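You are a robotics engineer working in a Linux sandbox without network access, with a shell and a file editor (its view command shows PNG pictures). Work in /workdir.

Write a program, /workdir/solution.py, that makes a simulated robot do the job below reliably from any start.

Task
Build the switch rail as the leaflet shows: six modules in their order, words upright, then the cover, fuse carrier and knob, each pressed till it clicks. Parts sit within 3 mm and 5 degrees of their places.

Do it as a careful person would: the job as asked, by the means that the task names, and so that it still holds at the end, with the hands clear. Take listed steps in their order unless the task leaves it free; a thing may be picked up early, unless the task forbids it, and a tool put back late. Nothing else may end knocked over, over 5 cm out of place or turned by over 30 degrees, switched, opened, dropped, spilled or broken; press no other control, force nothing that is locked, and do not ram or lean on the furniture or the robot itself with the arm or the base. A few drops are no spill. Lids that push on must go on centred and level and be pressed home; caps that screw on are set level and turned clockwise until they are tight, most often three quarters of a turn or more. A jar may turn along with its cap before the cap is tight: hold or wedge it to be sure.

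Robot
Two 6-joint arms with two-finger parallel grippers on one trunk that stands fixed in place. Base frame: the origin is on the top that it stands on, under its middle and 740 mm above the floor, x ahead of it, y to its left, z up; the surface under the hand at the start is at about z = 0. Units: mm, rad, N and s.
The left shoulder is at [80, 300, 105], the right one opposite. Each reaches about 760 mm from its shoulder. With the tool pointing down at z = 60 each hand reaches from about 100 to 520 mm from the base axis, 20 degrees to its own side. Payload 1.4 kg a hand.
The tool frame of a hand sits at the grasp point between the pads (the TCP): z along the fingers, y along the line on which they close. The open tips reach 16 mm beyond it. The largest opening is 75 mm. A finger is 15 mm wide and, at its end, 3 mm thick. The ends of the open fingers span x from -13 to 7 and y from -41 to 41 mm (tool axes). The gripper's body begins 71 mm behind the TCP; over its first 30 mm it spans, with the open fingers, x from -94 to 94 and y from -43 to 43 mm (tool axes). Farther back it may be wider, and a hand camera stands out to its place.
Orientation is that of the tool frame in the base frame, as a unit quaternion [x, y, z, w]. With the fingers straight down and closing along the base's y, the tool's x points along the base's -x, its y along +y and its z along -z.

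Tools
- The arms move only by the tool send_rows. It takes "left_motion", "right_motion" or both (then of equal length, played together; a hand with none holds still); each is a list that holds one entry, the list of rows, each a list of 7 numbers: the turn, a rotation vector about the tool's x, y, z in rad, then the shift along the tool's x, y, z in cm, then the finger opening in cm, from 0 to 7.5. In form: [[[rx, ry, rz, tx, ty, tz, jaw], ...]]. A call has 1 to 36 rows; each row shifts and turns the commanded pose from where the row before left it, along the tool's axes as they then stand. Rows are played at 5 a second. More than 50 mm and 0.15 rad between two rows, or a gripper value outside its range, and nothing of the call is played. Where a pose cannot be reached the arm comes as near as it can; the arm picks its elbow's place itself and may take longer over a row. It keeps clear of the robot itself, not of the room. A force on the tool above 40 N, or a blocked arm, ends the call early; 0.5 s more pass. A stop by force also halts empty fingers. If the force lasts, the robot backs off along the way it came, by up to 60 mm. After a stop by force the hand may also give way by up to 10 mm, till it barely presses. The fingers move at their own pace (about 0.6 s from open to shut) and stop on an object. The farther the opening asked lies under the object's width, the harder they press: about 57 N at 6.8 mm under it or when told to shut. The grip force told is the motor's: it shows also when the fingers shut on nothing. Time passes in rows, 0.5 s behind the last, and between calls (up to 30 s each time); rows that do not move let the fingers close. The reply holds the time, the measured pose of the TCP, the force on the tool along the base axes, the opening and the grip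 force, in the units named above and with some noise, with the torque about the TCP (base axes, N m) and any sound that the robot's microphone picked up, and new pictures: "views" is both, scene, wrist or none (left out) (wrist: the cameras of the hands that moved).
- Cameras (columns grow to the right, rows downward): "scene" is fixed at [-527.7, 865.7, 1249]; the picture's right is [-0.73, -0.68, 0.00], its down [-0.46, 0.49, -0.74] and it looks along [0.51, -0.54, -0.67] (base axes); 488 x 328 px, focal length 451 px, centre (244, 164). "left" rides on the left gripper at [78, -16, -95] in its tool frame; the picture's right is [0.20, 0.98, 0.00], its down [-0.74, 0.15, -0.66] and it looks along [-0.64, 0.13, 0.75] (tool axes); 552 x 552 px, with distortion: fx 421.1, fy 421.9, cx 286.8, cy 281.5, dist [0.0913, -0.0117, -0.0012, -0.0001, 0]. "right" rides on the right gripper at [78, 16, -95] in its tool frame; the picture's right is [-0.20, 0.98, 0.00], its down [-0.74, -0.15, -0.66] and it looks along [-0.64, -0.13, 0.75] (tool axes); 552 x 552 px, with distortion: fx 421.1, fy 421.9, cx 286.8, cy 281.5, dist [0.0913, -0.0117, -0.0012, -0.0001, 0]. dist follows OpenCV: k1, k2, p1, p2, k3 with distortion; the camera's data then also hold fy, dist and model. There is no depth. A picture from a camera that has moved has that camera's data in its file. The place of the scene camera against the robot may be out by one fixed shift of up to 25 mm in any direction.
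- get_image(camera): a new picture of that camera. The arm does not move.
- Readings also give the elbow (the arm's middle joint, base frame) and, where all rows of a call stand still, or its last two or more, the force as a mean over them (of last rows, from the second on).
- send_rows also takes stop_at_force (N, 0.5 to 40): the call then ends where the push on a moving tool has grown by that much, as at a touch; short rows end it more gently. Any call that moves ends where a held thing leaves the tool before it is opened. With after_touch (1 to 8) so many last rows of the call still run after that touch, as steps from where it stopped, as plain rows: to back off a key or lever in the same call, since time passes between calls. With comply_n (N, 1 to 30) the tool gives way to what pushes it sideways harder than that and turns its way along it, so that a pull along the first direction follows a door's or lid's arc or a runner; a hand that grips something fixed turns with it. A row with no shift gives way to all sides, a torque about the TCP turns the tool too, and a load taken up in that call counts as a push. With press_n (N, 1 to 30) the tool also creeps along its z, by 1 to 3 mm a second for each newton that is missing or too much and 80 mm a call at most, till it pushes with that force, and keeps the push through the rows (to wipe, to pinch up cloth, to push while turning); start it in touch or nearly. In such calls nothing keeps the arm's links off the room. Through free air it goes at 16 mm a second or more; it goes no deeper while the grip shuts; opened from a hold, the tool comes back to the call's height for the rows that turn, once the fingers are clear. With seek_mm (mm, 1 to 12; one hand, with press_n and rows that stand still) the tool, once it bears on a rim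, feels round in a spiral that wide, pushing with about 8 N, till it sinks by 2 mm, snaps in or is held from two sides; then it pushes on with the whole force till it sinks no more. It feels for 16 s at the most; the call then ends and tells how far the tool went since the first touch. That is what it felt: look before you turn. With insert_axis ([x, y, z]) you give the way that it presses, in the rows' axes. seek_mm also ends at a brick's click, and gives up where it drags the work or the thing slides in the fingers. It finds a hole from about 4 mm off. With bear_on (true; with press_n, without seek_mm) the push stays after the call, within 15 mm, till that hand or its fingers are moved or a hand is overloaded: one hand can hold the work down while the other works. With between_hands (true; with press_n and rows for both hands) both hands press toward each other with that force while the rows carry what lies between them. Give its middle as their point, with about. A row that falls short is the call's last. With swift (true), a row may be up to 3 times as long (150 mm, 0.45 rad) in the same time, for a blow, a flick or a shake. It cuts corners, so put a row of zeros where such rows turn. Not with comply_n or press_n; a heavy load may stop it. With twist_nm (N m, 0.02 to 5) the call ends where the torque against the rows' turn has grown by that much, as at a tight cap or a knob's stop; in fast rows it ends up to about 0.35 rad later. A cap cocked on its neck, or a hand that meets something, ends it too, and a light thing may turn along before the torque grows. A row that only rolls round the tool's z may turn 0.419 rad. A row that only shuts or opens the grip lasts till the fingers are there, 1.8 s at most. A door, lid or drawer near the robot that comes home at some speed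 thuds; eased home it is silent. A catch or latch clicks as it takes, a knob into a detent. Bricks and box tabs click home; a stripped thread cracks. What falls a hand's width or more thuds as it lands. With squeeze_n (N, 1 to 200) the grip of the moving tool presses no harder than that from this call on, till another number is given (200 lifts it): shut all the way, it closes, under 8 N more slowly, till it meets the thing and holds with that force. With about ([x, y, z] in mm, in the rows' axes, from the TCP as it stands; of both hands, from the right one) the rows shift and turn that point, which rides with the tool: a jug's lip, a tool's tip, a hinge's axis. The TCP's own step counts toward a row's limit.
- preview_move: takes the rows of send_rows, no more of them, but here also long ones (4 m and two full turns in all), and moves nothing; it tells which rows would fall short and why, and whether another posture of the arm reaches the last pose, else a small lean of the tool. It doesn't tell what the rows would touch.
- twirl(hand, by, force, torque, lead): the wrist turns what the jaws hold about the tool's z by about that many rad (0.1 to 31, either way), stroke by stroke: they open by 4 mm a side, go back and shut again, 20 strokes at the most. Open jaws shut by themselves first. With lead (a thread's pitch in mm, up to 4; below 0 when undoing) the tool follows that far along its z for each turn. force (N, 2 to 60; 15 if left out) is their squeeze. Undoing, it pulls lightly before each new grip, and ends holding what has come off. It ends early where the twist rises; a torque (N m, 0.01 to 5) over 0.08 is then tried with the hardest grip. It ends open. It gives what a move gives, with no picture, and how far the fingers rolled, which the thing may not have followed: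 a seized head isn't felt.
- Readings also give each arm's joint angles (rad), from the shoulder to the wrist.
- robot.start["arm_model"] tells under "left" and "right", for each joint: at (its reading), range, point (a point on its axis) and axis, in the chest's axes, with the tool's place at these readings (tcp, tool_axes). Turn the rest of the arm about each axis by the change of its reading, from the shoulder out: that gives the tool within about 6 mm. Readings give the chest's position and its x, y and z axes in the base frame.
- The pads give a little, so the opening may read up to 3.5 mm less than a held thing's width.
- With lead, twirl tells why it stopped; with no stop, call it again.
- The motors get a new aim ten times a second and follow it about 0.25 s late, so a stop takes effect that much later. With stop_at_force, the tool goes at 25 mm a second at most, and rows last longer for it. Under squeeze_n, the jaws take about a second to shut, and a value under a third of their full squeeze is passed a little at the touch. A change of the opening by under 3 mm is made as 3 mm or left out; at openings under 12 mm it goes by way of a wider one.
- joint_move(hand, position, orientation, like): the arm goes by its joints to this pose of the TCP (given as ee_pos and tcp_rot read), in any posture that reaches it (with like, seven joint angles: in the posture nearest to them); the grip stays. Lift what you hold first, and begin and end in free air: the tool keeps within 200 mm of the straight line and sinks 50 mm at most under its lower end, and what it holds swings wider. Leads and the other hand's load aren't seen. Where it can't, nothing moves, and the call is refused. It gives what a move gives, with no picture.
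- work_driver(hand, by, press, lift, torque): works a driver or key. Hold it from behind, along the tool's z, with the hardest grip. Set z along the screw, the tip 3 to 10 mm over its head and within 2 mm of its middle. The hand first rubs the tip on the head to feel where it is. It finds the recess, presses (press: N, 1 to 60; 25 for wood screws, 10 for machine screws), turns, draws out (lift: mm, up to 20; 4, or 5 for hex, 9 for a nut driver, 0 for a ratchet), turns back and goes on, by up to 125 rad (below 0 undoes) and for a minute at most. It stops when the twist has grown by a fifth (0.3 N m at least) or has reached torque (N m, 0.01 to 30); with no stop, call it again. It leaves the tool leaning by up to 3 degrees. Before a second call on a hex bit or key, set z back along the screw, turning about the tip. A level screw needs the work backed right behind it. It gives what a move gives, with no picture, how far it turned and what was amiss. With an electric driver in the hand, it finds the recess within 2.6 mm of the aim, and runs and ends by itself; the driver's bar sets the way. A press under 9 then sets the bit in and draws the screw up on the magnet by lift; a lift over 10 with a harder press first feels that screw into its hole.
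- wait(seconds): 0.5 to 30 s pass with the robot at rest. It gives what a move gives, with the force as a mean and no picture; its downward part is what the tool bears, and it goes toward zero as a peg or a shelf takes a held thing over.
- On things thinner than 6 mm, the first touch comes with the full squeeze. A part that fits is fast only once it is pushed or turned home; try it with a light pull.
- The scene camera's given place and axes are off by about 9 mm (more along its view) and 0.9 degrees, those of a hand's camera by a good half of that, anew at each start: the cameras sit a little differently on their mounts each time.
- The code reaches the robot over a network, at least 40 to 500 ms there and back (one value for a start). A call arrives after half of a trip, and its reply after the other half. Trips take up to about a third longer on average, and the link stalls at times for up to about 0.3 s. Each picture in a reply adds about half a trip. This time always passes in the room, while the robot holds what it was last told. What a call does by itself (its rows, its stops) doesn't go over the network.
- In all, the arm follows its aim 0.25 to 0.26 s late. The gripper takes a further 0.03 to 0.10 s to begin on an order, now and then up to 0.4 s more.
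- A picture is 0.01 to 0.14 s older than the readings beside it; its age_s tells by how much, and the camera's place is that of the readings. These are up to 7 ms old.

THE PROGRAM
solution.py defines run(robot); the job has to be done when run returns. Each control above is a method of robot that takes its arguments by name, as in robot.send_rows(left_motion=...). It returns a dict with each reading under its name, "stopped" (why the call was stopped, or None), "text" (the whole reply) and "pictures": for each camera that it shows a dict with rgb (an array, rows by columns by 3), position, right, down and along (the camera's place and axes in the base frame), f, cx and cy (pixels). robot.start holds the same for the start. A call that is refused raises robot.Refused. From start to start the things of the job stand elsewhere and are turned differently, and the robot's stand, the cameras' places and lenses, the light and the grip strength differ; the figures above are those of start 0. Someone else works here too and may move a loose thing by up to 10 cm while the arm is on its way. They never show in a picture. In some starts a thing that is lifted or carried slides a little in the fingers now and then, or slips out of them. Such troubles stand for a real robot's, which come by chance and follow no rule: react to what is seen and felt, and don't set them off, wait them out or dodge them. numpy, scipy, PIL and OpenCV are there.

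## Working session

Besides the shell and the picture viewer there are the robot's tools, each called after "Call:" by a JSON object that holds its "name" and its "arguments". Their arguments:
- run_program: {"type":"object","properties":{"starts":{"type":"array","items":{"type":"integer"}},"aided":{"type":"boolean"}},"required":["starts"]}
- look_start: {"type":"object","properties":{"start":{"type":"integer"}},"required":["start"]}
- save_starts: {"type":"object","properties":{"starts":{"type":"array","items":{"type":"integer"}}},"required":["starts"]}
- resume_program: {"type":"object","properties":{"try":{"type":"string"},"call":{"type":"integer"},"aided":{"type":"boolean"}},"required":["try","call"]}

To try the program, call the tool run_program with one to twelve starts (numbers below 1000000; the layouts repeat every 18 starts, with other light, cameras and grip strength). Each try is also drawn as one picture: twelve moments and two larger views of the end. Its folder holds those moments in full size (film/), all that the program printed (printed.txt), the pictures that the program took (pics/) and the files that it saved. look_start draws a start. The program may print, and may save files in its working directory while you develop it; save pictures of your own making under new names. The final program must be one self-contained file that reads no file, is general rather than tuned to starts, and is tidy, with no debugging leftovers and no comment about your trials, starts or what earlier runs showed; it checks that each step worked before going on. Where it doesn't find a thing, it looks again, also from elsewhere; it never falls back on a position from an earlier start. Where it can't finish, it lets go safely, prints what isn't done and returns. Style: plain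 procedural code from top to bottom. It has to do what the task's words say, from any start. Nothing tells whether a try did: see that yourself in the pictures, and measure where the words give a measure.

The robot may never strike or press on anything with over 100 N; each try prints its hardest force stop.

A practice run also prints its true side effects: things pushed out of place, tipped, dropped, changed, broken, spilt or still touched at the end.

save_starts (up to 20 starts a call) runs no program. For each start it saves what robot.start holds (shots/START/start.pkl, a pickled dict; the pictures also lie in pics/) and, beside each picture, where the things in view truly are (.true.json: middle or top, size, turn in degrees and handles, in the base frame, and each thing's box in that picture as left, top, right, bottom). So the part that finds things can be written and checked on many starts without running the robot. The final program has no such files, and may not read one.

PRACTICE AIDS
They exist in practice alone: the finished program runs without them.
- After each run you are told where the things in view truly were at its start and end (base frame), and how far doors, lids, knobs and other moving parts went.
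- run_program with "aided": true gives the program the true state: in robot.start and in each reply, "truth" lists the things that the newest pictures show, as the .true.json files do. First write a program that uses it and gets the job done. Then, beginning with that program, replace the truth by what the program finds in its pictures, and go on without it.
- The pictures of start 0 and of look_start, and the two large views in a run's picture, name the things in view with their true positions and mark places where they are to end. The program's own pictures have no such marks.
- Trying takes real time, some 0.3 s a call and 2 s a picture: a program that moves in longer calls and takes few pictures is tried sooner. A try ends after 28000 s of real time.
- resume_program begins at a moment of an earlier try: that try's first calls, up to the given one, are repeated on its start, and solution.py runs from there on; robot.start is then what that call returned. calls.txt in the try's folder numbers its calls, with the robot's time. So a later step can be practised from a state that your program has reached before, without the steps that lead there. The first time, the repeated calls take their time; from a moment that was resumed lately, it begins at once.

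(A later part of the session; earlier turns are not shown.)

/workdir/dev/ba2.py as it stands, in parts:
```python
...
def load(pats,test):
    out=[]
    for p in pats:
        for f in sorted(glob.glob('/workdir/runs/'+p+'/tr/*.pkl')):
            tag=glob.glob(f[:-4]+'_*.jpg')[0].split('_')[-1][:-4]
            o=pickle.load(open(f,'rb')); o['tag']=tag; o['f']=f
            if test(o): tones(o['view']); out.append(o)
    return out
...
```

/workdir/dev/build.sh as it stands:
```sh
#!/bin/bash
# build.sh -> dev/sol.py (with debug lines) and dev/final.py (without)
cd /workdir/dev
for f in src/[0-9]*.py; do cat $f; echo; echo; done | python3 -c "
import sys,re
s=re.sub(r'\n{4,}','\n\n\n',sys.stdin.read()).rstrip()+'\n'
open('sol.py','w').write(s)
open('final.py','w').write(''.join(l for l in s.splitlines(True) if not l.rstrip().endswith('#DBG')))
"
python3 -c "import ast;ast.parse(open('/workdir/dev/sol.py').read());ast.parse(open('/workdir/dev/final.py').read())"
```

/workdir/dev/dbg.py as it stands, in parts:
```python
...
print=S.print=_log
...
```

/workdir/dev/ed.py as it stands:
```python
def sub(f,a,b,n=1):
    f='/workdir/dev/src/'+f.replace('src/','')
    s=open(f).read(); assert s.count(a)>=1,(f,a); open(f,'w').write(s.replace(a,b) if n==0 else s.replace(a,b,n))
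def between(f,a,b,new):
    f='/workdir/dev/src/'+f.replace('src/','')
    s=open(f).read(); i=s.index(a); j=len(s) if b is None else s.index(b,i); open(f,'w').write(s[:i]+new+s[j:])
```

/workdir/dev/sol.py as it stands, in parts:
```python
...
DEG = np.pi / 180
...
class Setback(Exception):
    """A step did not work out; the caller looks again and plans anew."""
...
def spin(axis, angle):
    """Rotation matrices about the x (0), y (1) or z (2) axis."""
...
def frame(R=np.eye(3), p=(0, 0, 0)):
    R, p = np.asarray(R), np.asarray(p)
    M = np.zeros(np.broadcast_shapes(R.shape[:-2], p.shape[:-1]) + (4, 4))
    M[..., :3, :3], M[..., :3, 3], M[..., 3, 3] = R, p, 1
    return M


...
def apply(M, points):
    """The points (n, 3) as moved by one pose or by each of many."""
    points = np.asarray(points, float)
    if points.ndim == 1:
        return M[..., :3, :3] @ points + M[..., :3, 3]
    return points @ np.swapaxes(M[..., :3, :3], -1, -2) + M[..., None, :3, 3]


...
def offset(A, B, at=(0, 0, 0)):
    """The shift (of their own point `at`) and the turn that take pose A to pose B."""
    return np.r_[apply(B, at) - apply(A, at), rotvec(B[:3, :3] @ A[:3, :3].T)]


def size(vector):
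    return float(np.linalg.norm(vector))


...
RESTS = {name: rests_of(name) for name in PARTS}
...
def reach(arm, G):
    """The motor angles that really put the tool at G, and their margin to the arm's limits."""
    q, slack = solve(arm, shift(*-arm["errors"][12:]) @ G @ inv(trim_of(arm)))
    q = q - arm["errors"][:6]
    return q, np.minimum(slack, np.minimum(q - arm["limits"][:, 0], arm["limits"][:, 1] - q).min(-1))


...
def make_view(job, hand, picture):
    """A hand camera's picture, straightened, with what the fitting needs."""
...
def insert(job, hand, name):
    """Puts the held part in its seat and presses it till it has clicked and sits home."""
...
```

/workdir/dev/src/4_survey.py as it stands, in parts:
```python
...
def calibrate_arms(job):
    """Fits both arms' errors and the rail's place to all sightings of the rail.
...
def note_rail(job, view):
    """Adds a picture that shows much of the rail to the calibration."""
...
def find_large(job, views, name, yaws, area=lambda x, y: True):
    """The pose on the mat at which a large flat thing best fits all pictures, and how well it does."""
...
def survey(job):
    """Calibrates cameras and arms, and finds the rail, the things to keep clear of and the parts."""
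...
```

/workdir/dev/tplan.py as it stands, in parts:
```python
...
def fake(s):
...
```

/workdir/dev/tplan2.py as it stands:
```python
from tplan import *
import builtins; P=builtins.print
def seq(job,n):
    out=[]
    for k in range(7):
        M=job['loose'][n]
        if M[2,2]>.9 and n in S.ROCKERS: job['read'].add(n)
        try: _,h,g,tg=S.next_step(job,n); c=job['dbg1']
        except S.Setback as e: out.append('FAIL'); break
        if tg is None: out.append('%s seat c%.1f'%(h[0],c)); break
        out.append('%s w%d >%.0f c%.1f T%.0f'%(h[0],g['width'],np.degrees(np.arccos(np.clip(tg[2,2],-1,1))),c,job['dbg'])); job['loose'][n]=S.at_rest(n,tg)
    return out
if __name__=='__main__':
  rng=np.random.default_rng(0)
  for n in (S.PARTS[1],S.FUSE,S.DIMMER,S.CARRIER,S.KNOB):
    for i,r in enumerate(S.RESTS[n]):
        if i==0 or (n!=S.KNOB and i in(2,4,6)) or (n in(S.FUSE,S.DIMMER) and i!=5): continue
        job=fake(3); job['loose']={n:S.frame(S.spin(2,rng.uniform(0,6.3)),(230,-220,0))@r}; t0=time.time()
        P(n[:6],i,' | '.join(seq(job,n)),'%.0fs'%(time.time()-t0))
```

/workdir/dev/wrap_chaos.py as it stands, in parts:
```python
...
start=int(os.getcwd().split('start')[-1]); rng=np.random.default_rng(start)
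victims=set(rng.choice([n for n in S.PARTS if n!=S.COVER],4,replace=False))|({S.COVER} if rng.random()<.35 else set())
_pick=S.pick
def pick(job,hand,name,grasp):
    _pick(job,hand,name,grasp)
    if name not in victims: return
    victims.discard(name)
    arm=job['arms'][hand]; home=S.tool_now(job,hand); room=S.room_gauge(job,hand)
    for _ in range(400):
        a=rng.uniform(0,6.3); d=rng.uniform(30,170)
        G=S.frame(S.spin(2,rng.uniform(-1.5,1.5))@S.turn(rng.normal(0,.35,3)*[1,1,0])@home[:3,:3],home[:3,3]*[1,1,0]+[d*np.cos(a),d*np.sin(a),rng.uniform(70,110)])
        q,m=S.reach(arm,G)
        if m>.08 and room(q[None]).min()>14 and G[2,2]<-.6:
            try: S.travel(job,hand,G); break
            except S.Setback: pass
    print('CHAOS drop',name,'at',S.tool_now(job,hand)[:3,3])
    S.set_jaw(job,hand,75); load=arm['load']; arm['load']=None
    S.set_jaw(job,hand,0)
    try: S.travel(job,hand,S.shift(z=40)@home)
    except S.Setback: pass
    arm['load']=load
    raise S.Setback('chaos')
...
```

View /workdir/dev/v/a.png

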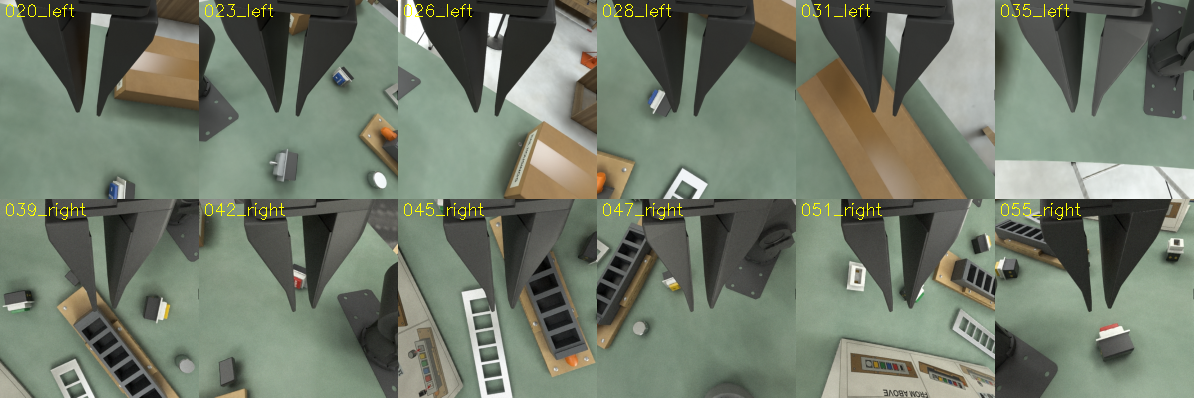

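```bash
cd /workdir/dev; cat > t66.py <<'E'
from t64 import *
def first_views(run):
    job=pickle.load(open(f'/workdir/runs/{run}/survey.pkl','rb')); views=[]; true=job['rail']
    job.update(loose={},rail=None,sightings=[],dropped=set(),furniture=[("leaflet", S.frame(S.spin(2, -90 * S.DEG), (430, y, 0))) for y in (-600, -300, 0, 300, 600)])
    err={h:a['errors']*[*[57]*6,*[1]*9] for h,a in job['arms'].items()}
    for a in job['arms'].values(): a['errors']=np.zeros(15)
    for f in sorted(glob.glob(f'/workdir/runs/{run}/pics/*_[lr]*.json'))[10:22]:
        hand=os.path.basename(f)[4:-5]
        p=json.load(open(f)); p['rgb']=cv2.imread(f[:-4]+'png')[...,::-1].copy()
        job['reply']={hand+'_grip_width':15}; views.append(S.make_view(job,hand,p))
    return job,views,true,err
if __name__=='__main__':
    job,views,true,err=first_views(sys.argv[1]); print(true[:2,3],err['right'][:6],err['right'][12:])
    yaws=np.arange(-130,-49,4)*S.DEG
    print(S.find_large(job,views,'rail',yaws,lambda x,y:np.hypot(x-true[0,3],y-true[1,3])<40)[1])
    for v in views[6:]:
        P,f=S.find_large(job,[v],'rail',yaws,lambda x,y:(abs(x-290)<170)&(abs(y)<300)); print('%.2f'%f,P[:2,3],np.degrees(np.arctan2(P[1,0],P[0,0])).round())
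    ims=[]
    for v in (views[6],views[8]):
        ims.append(np.hstack([cv2.resize(v['rgb'],(276,276))[...,::-1]]+[np.dstack([np.uint8(255+63*v['scores'][p].astype(float))]*3) for p in (S.SLATE,S.BLACK,S.WOOD)]))
    cv2.imwrite('v/a.png',np.vstack(ims))
E
python3 t66.py 042_start77
```

```text
[ 301.01 -142.22] [-0.8  -0.01  0.02  4.08 -2.55  0.8 ] [17.   -5.51 -4.14]
0.05552500767669209
0.36 [ 282. -158.] -86.0
0.05 [ 339. -299.] -78.0
0.33 [ 303. -143.] -90.0
0.19 [ 324. -101.] -90.0
0.21 [ 300. -185.] -90.0
0.14 [ 267. -197.] -86.0
```

View /workdir/dev/v/a.png

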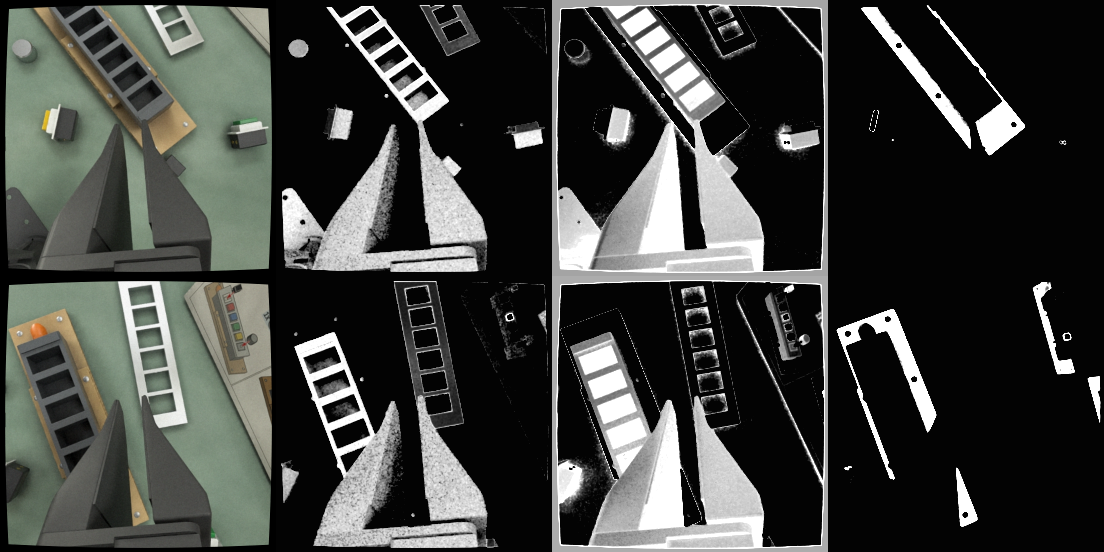

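```bash
cd /workdir/dev; cat > t67.py <<'E'
from t66 import *
for run in sys.argv[1:]:
    job,views,true,err=first_views(run); t=time.time()
    fits=[S.find_large(job,[v],'rail',np.arange(-130,-49,4)*S.DEG,lambda x,y:(abs(x-290)<170)&(abs(y)<300)) for v in views]
    fits.sort(key=lambda f:-f[1]); d=[S.offset(true,P)[[0,1,5]]*[1,1,57] for P,f in fits]
    job['rail']=fits[0][0]; S.calibrate_arms(job); n=sum(S.note_rail(job,v) for v in views)
    print(run,'best %.2f'%fits[0][1],d[0].round(),'worst false %.2f'%max([f[1] for f,e in zip(fits,d) if S.size(e[:2])>70]+[0]),'noted',n,(S.offset(true,job['rail'])[[0,1,5]]*[1,1,57]).round(),'%.0fs'%(time.time()-t),flush=True)
E
export OMP_NUM_THREADS=1 OPENBLAS_NUM_THREADS=1; python3 t67.py 042_start{82,30,55,75,77,80,87,73} 041_start43 > p1.txt & python3 t67.py 038_start{31,32,33,34,35,57,60,63,64} > p2.txt; wait; cat p1.txt p2.txt
```

```text
042_start82 best 0.45 [-21.  13.   0.] worst false 0.11 noted 5 [-0.  1.  0.] 26s
042_start30 best 0.47 [-13.  -3.   0.] worst false 0.08 noted 4 [-1.  2. -0.] 24s
042_start55 best 0.30 [ 4. -3.  0.] worst false 0.11 noted 2 [-6.  2.  1.] 24s
042_start75 best 0.34 [-12.   9.  -0.] worst false 0.09 noted 4 [-1.  1.  0.] 22s
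042_start77 best 0.36 [-19. -16.   4.] worst false 0.06 noted 4 [-3.  1.  1.] 22s
042_start80 best 0.27 [ 0.  2. -4.] worst false 0.07 noted 1 [ 0.  0. -1.] 20s
042_start87 best 0.26 [-12.  -4.   0.] worst false 0.06 noted 2 [-3. -0.  0.] 25s
042_start73 best 0.30 [  9. -12.   0.] worst false 0.08 noted 3 [-7.  0.  1.] 26s
041_start43 best 0.47 [-0.  3.  0.] worst false 0.08 noted 4 [-2.  1.  1.] 26s
038_start31 best 0.36 [-5. 11.  0.] worst false 0.08 noted 2 [-1.  1.  1.] 26s
038_start32 best 0.35 [-5.  1.  0.] worst false 0.08 noted 2 [ 1. -2. -0.] 25s
038_start33 best 0.50 [  3. -13.   4.] worst false 0.08 noted 5 [-3.  1.  1.] 27s
038_start34 best 0.33 [-0.  2.  0.] worst false 0.11 noted 3 [-1.  2.  0.] 19s
038_start35 best 0.35 [ -3. -19.   0.] worst false 0.06 noted 5 [-4. -0.  0.] 24s
038_start57 best 0.41 [-2. -2. -0.] worst false 0.06 noted 4 [-0.  2.  0.] 24s
038_start60 best 0.43 [-8. 17. -0.] worst false 0.08 noted 4 [-0.  1.  0.] 25s
038_start63 best 0.37 [-3. -6.  4.] worst false 0.06 noted 2 [-3. -0.  0.] 26s
038_start64 best 0.47 [-25.  13.   0.] worst false 0.10 noted 2 [-0.  4.  0.] 25s
```

```bash
cd /workdir/dev; python3 - <<'E'
from ed import *
between('src/4_survey.py','    job["rail"], fit = find_large(','    print("    rail fit','''    ahead = lambda x, y: (abs(x - 290) < 170) & (abs(y) < 300)
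    fits = [find_large(job, [view], "rail", np.arange(-130, -49, 4) * DEG, ahead) for view in views]
    job["rail"], fit = max(fits, key=lambda fit: fit[1], default=(None, 0))
    if fit < 0.14:
        raise Setback("the rail is not in sight")
''')
E
./build.sh; cd ../runs; grep -c "CHAOS drop cover" 04[12]*/log.txt | grep -v ":0"; for f in $(grep -l "CHAOS drop cover" 04[12]*/log.txt); do awk '/CHAOS drop cover/{f=1} /checkpoint c6/{f=0} f' $f | grep -v "^checkpoint\|stopped in row" | cut -c1-140 | head -14; done; cat 042*/log.txt | grep Trying | sed 's/the [a-z ]*\(module\|knob\|carrier\|cover\)/X/; s/left\|right/H/g; s/row [0-9]*/row/' | cut -c1-90 | sort | uniq -c | sort -rn; cd ../dev/v; cat > ../t59.py <<'E'
import sys; sys.path.insert(0,'/workdir/dev')
from tplan2 import *
n=S.KNOB
for r in (2,1):
    job=fake(3); job['loose']={n:S.frame(S.spin(2,1.),(230,-220,0))@S.RESTS[n][r]}; t=time.time()
    P(seq(job,n),time.time()-t)
E
python3 ../t59.py
```

```text
042_start73/log.txt:1
042_start77/log.txt:1
CHAOS drop cover at [354.2  -83.19 110.8 ]
Trying again: chaos.
    SLIP cover at [ 345.23 -112.07   88.74] after 15.5 s
151 t1202 r cover hunt sure=0.97 shown=1 at=[372.1 -95.5 2.3] up=[0.0 -0.0 1.0]
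152 t1211 r cover stock sure=0.97 shown=1 moved=[0.5 -0.5 -2.2 0.3 -0.2 -0.3]
PLAN cover right 58 72 tilt 0 [372.58 -96.08] -> seat c0.0
153 t1214 r cover track sure=0.98 shown=0.85 moved=[-0.9 1.1 -2.7 0.4 0.0 0.3]
154 t1216 r cover track sure=0.98 shown=0.80 moved=[0.2 0.1 0.3 0.0 0.0 0.0]
155 t1219 r cover track sure=0.97 shown=0.60 moved=[0.1 -0.5 -0.1 -0.1 -0.0 -0.1]
    closed 57.0 [ 0.69 -0.78 -0.01 -0.16  0.14 -0.32]
156 t1226 r cover load edges=0.80 e0=0.80 e1=0.87 paints=0.93 moved=[0.2 -0.0 0.1 -0.0 -0.0 -0.2] w=57.00
157 t1229 r cover steady edges=0.80 moved=[0.0 0.0 0.0 0.0 0.0 -0.0] w=57.00
158 t1229 r rail rail ag=0.83 moved=[-0.4 -0.5 1.2 0.3 0.2 0.1] part=[1.0 -1.0 38.1 -0.4 -0.1 179.6]
159 t1231 r cover steady edges=0.79 moved=[0.0 0.0 0.0 0.0 0.0 -0.0] w=57.00
CHAOS drop cover at [421.95  48.78 112.24]
Trying again: chaos.
    SLIP cover at [430.64 -82.34  88.69] after 18.3 s
    EXPLORE the right hand did not get there (it fell short)
    cover fit 0.25 [ 321. -419.]
137 t1423 r cover hunt sure=0.95 shown=0.91 at=[424.3 50.1 11.2] up=[0.0 -0.2 1.0]
138 t1430 r cover stock sure=0.97 shown=1 moved=[-1.7 1.2 -0.2 -2.9 0.1 0.5]
PLAN cover left 58 72 tilt 12 [422.63  50.53] -> (array([230., 105.]), np.float64(1.0)) c0.6
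139 t1446 l cover track sure=0.98 shown=0.95 moved=[-0.9 -0.1 -4.8 -0.5 0.0 -0.4]
140 t1448 l cover track sure=0.98 shown=0.97 moved=[-0.6 -1.2 0.5 -0.1 -0.1 -0.1]
141 t1453 l cover track sure=0.90 shown=0.86 moved=[-0.8 -0.9 -0.3 -0.3 -0.0 -0.1]
    closed 57.1 [ 0.25 -0.4   0.22  0.43 -0.02  0.07]
142 t1462 l cover load edges=0.90 e0=0.90 e1=0.87 paints=0.92 moved=[-0.3 0.2 -0.3 -0.0 -0.0 -0.0] w=57.10
    put [-0.06  0.14 -1.3  -0.01 -0.05  0.08] [0.2, 0.1, -0.4]
     43 Trying again: the H hand met something.
     35 Trying again: the H hand does not get there.
     31 Trying again: chaos.
     29 Trying again: there is no way to take X where it lies.
     12 Trying again: the H hand did not get there (stopped in row (H hand): the held thing H the 
     12 Trying again: X lies the other way round.
      9 Trying again: X lies differently.
      1 Trying again: the H hand was stopped on its way to the seat.
      1 Trying again: that is not X.
      1 Trying again: X is not where it was.
['l w27 >12 c0.9 T10', 'r seat c0.1'] 77.92722916603088
['l w27 >102 c0.9 T18', 'l w27 >12 c0.8 T9', 'l seat c0.0'] 180.35079431533813
```

```bash
cd /workdir/dev; python3 - <<'E'
s=open('wrap_chaos.py').read()
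s=s.replace("victims=set(rng.choice([n for n in S.PARTS if n!=S.COVER],4,replace=False))|({S.COVER} if rng.random()<.35 else set())","victims=set(rng.choice(S.MODULES,2,replace=False))|{S.KNOB}|set(rng.choice([S.COVER,S.CARRIER],1))")
s=s.replace("""        q,m=S.reach(arm,G)
""","""        if _<300 and name!=S.KNOB or (_<300 and start%2): G[:3,3]=S.apply(job['rail'] if S.COVER not in job['loose'] or aim<.75 else job['loose'][S.COVER],[rng.uniform(-110,110),rng.uniform(-45,45),rng.uniform(80,115)])
        q,m=S.reach(arm,G)
""").replace("    for _ in range(400):","    aim=rng.random()\n    for _ in range(400):").replace("rng.normal(0,.35,3)","rng.normal(0,.25,3)").replace("'40'","'45'")
open('wrap_chaos.py','w').write(s)
E
cp wrap_chaos.py ../solution.py; python3 -c "import ast;ast.parse(open('../solution.py').read())"
```

```text
(no output)
```

Call:
{"name": "run_program", "arguments": {"starts": [77,80,92,94,97,99]}}

```text
start 77: the program ran to its end; ended at 1458 s after 585 calls; force stops 0; side effects: none; picture: runs/043_start77/film.png
truly, at the start (base frame, mm): white fuse module middle [407.0, -464.0, 17.0], turned 103.0 degrees; red oven module middle [155.0, -446.0, 14.0], turned -132.0 degrees; blue fridge module middle [342.0, 129.0, 14.0], turned -7.0 degrees; green washer module middle [390.0, -341.0, 14.0], turned -117.0 degrees; yellow hood module middle [192.0, -174.0, 14.0], turned -47.0 degrees; grey dimmer module middle [95.0, 89.0, 14.0], turned -52.0 degrees; switch rail cover middle [429.0, -84.0, 4.0], turned 78.0 degrees; black fuse carrier middle [279.0, -312.0, 10.0], turned 8.0 degrees; dimmer knob middle [212.0, -56.0, 9.0], turned 98.0 degrees; rail housing carton middle [515.0, 360.0, 30.0], turned -92.0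 degrees; switch rail leaflet middle [603.0, -236.0, 133.0], turned -88.0 degrees; rail module carton middle [515.0, -640.0, 30.0], turned -88.0 degrees
truly, at the end (base frame, mm): white fuse module middle [300.0, -62.0, 37.0], turned -90.0 degrees; red oven module middle [300.0, -94.0, 40.0], turned -90.0 degrees; blue fridge module middle [300.0, -125.0, 40.0], turned -90.0 degrees; green washer module middle [300.0, -156.0, 40.0], turned -90.0 degrees; yellow hood module middle [50.0, -165.0, 14.0], turned -38.0 degrees; grey dimmer module middle [95.0, 89.0, 14.0], turned -52.0 degrees; switch rail cover middle [429.0, -84.0, 4.0], turned 78.0 degrees; black fuse carrier middle [279.0, -312.0, 10.0], turned 8.0 degrees; dimmer knob middle [212.0, -56.0, 9.0], turned 98.0 degrees; rail housing carton middle [515.0, 360.0, 30.0], turned -92.0 degrees; rail module carton middle [515.0, -641.0, 30.0], turned -88.0 degrees; switch rail leaflet middle [603.0, -236.0, 133.0], turned -88.0 degrees
==  carton [16.4 -3.6 -0.1]
Giving up: the yellow hood module could not be fitted.
Not fitted: yellow hood module, grey dimmer module, cover, fuse carrier, knob.
== setbacks 37 cpu 383 wall 1491

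start 80: the program ran to its end; ended at 2754 s after 1263 calls; force stops 20, the hardest at 44 N; side effects: none; picture: runs/043_start80/film.png
truly, at the start (base frame, mm): white fuse module middle [464.0, -266.0, 17.0], turned 96.0 degrees; red oven module middle [192.0, -40.0, 14.0], turned 158.0 degrees; blue fridge module middle [137.0, 196.0, 14.0], turned 60.0 degrees; green washer module middle [390.0, -216.0, 14.0], turned 140.0 degrees; yellow hood module middle [419.0, 198.0, 14.0], turned 156.0 degrees; grey dimmer module middle [478.0, 35.0, 14.0], turned 133.0 degrees; switch rail cover middle [371.0, -17.0, 4.0], turned 91.0 degrees; black fuse carrier middle [141.0, -392.0, 10.0], turned -14.0 degrees; dimmer knob middle [239.0, 77.0, 9.0], turned -51.0 degrees; rail housing carton middle [515.0, 460.0, 30.0], turned -92.0 degrees; rail module carton middle [515.0, -540.0, 30.0], turned -88.0 degrees; switch rail leaflet middle [624.0, -40.0, 133.0], turned -90.0 degrees
truly, at the end (base frame, mm): white fuse module middle [300.0, 37.0, 37.0], turned 90.0 degrees; red oven module middle [300.0, 6.0, 40.0], turned -90.0 degrees; blue fridge module middle [300.0, -25.0, 40.0], turned -90.0 degrees; green washer module middle [300.0, -56.0, 40.0], turned -90.0 degrees; yellow hood module middle [300.0, -87.0, 40.0], turned -90.0 degrees; grey dimmer module middle [300.0, -118.0, 43.0], turned 90.0 degrees; switch rail cover middle [350.0, -299.0, 4.0], turned -150.0 degrees; black fuse carrier middle [141.0, -392.0, 10.0], turned -14.0 degrees; dimmer knob middle [242.0, 93.0, 9.0], turned -74.0 degrees; rail housing carton middle [515.0, 460.0, 30.0], turned -92.0 degrees; rail module carton middle [515.0, -540.0, 30.0],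 turned -88.0 degrees
Giving up: the cover could not be fitted.
Not fitted: cover, fuse carrier, knob.
== setbacks 32 cpu 398 wall 2891

start 92: the program ran to its end; ended at 1340 s after 616 calls; force stops 0; side effects: none; picture: runs/043_start92/film.png
truly, at the start (base frame, mm): white fuse module middle [230.0, -385.0, 17.0], turned 93.0 degrees; red oven module middle [149.0, -65.0, 14.0], turned 157.0 degrees; blue fridge module middle [214.0, 60.0, 14.0], turned -71.0 degrees; grey dimmer module middle [93.0, 85.0, 14.0], turned -77.0 degrees; switch rail cover middle [464.0, -212.0, 4.0], turned -88.0 degrees; black fuse carrier middle [362.0, -127.0, 10.0], turned 0.0 degrees; dimmer knob middle [392.0, 209.0, 9.0], turned -66.0 degrees; rail housing carton middle [515.0, 460.0, 30.0], turned -92.0 degrees; rail module carton middle [515.0, -540.0, 30.0], turned -88.0 degrees; switch rail leaflet middle [624.0, -40.0, 133.0], turned -90.0 degrees
truly, at the end (base frame, mm): red oven module middle [300.0, 6.0, 40.0], turned -90.0 degrees; blue fridge module middle [300.0, -24.0, 40.0], turned -90.0 degrees; green washer module middle [300.0, -56.0, 40.0], turned -90.0 degrees; yellow hood module middle [300.0, -86.0, 40.0], turned -90.0 degrees; switch rail cover middle [300.0, -40.0, 48.0], turned -90.0 degrees; black fuse carrier middle [300.0, 38.0, 55.0], turned -90.0 degrees; dimmer knob middle [300.0, -117.0, 62.0], turned -116.0 degrees; rail housing carton middle [515.0, 460.0, 30.0], turned -92.0 degrees; rail module carton middle [515.0, -540.0, 30.0], turned -88.0 degrees
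All nine parts are fitted.
== setbacks 4 cpu 333 wall 1489

start 94: the program ran to its end; ended at 2891 s after 927 calls; force stops 0; side effects: none; picture: runs/043_start94/film.png
truly, at the start (base frame, mm): white fuse module middle [170.0, -84.0, 17.0], turned -179.0 degrees; red oven module middle [265.0, -336.0, 14.0], turned -35.0 degrees; blue fridge module middle [345.0, -228.0, 14.0], turned 83.0 degrees; green washer module middle [338.0, -346.0, 14.0], turned -4.0 degrees; yellow hood module middle [242.0, 218.0, 14.0], turned -112.0 degrees; switch rail cover middle [428.0, -300.0, 4.0], turned -90.0 degrees; black fuse carrier middle [147.0, -219.0, 10.0], turned -138.0 degrees; dimmer knob middle [51.0, 144.0, 9.0], turned -6.0 degrees; rail housing carton middle [465.0, 410.0, 30.0], turned -92.0 degrees; switch rail leaflet middle [574.0, -90.0, 133.0], turned -90.0 degrees; rail module carton middle [465.0, -590.0, 30.0], turned -88.0 degrees
truly, at the end (base frame, mm): yellow hood module middle [250.0, -137.0, 40.0], turned -90.0 degrees; switch rail cover middle [250.0, -90.0, 48.0], turned -90.0 degrees; dimmer knob middle [250.0, -168.0, 62.0], turned -47.0 degrees; rail housing carton middle [465.0, 410.0, 30.0], turned -92.0 degrees; rail module carton middle [465.0, -590.0, 30.0], turned -88.0 degrees
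All nine parts are fitted.
== setbacks 27 cpu 3151 wall 5291

start 97: the program ran to its end; ended at 1987 s after 846 calls; force stops 0; side effects: none; picture: runs/043_start97/film.png
truly, at the start (base frame, mm): white fuse module middle [390.0, -131.0, 17.0], turned 137.0 degrees; red oven module middle [145.0, -224.0, 14.0], turned 35.0 degrees; blue fridge module middle [235.0, 140.0, 14.0], turned -35.0 degrees; green washer module middle [140.0, -139.0, 14.0], turned 161.0 degrees; yellow hood module middle [401.0, 331.0, 14.0], turned -131.0 degrees; grey dimmer module middle [365.0, 52.0, 14.0], turned -39.0 degrees; switch rail cover middle [370.0, -268.0, 4.0], turned 173.0 degrees; black fuse carrier middle [350.0, -378.0, 10.0], turned -21.0 degrees; rail housing carton middle [515.0, 460.0, 30.0], turned -92.0 degrees; rail module carton middle [515.0, -540.0, 30.0], turned -88.0 degrees; switch rail leaflet middle [624.0, -40.0, 133.0], turned -90.0 degrees
truly, at the end (base frame, mm): white fuse module middle [300.0, 38.0, 37.0], turned 90.0 degrees; red oven module middle [300.0, 7.0, 40.0], turned -90.0 degrees; blue fridge module middle [300.0, -25.0, 40.0], turned -90.0 degrees; green washer module middle [300.0, -56.0, 40.0], turned -90.0 degrees; yellow hood module middle [300.0, -87.0, 40.0], turned -90.0 degrees; grey dimmer module middle [300.0, -117.0, 43.0], turned -90.0 degrees; switch rail cover middle [300.0, -40.0, 48.0], turned 90.0 degrees; black fuse carrier middle [301.0, 38.0, 55.0], turned -90.0 degrees; dimmer knob middle [300.0, -117.0, 62.0], turned 68.0 degrees; rail housing carton middle [515.0, 460.0, 30.0], turned -92.0 degrees; rail module carton middle [515.0, -540.0, 30.0], turned -88.0 degrees
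All nine parts are fitted.
== setbacks 16 cpu 610 wall 2151

start 99: the program ran to its end; ended at 1513 s after 616 calls; force stops 0; side effects: none; picture: runs/043_start99/film.png
truly, at the start (base frame, mm): white fuse module middle [165.0, -173.0, 17.0], turned -96.0 degrees; red oven module middle [288.0, -293.0, 14.0], turned -74.0 degrees; blue fridge module middle [309.0, 343.0, 14.0], turned 73.0 degrees; green washer module middle [366.0, -189.0, 14.0], turned 107.0 degrees; yellow hood module middle [347.0, 242.0, 14.0], turned -16.0 degrees; grey dimmer module middle [241.0, -113.0, 14.0], turned 151.0 degrees; switch rail cover middle [406.0, 46.0, 4.0], turned -93.0 degrees; black fuse carrier middle [157.0, -34.0, 10.0], turned 70.0 degrees; dimmer knob middle [303.0, 126.0, 9.0], turned 57.0 degrees; rail housing carton middle [515.0, 460.0, 30.0], turned -92.0 degrees; rail module carton middle [515.0, -540.0, 30.0], turned -88.0 degrees; switch rail leaflet middle [608.0, -49.0, 133.0], turned -93.0 degrees
truly, at the end (base frame, mm): white fuse module middle [300.0, 38.0, 37.0], turned -90.0 degrees; red oven module middle [300.0, 6.0, 40.0], turned -90.0 degrees; blue fridge module middle [300.0, -24.0, 40.0], turned -90.0 degrees; green washer module middle [300.0, -56.0, 40.0], turned -90.0 degrees; yellow hood module middle [300.0, -87.0, 40.0], turned -90.0 degrees; switch rail cover middle [300.0, -40.0, 48.0], turned -90.0 degrees; black fuse carrier middle [300.0, 37.0, 55.0], turned 90.0 degrees; dimmer knob middle [300.0, -117.0, 62.0], turned 80.0 degrees; rail module carton middle [515.0, -540.0, 30.0], turned -88.0 degrees; rail housing carton middle [515.0, 460.0, 30.0], turned -92.0 degrees
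All nine parts are fitted.
== setbacks 5 cpu 564 wall 1852
```

```bash
cd /workdir; ls; ls runs | tail -30; wc -l dev/src/*.py
```

```text
dev
pics
runs
shots
solution.py
start0
038_start30
038_start31
038_start32
038_start33
038_start34
038_start35
038_start43
038_start55
038_start57
038_start60
038_start63
038_start64
039_start55
040_start43
041_start30
041_start43
042_start30
042_start55
042_start73
042_start75
042_start77
042_start80
042_start82
042_start87
043_start77
043_start80
043_start92
043_start94
043_start97
043_start99
   279 dev/src/1_shapes.py
   318 dev/src/2_arms.py
   257 dev/src/3_vision.py
   593 dev/src/4_survey.py
   194 dev/src/5_plan.py
   203 dev/src/6_handling.py
   135 dev/src/7_fitting.py
    69 dev/src/9_run.py
  2048 total
```

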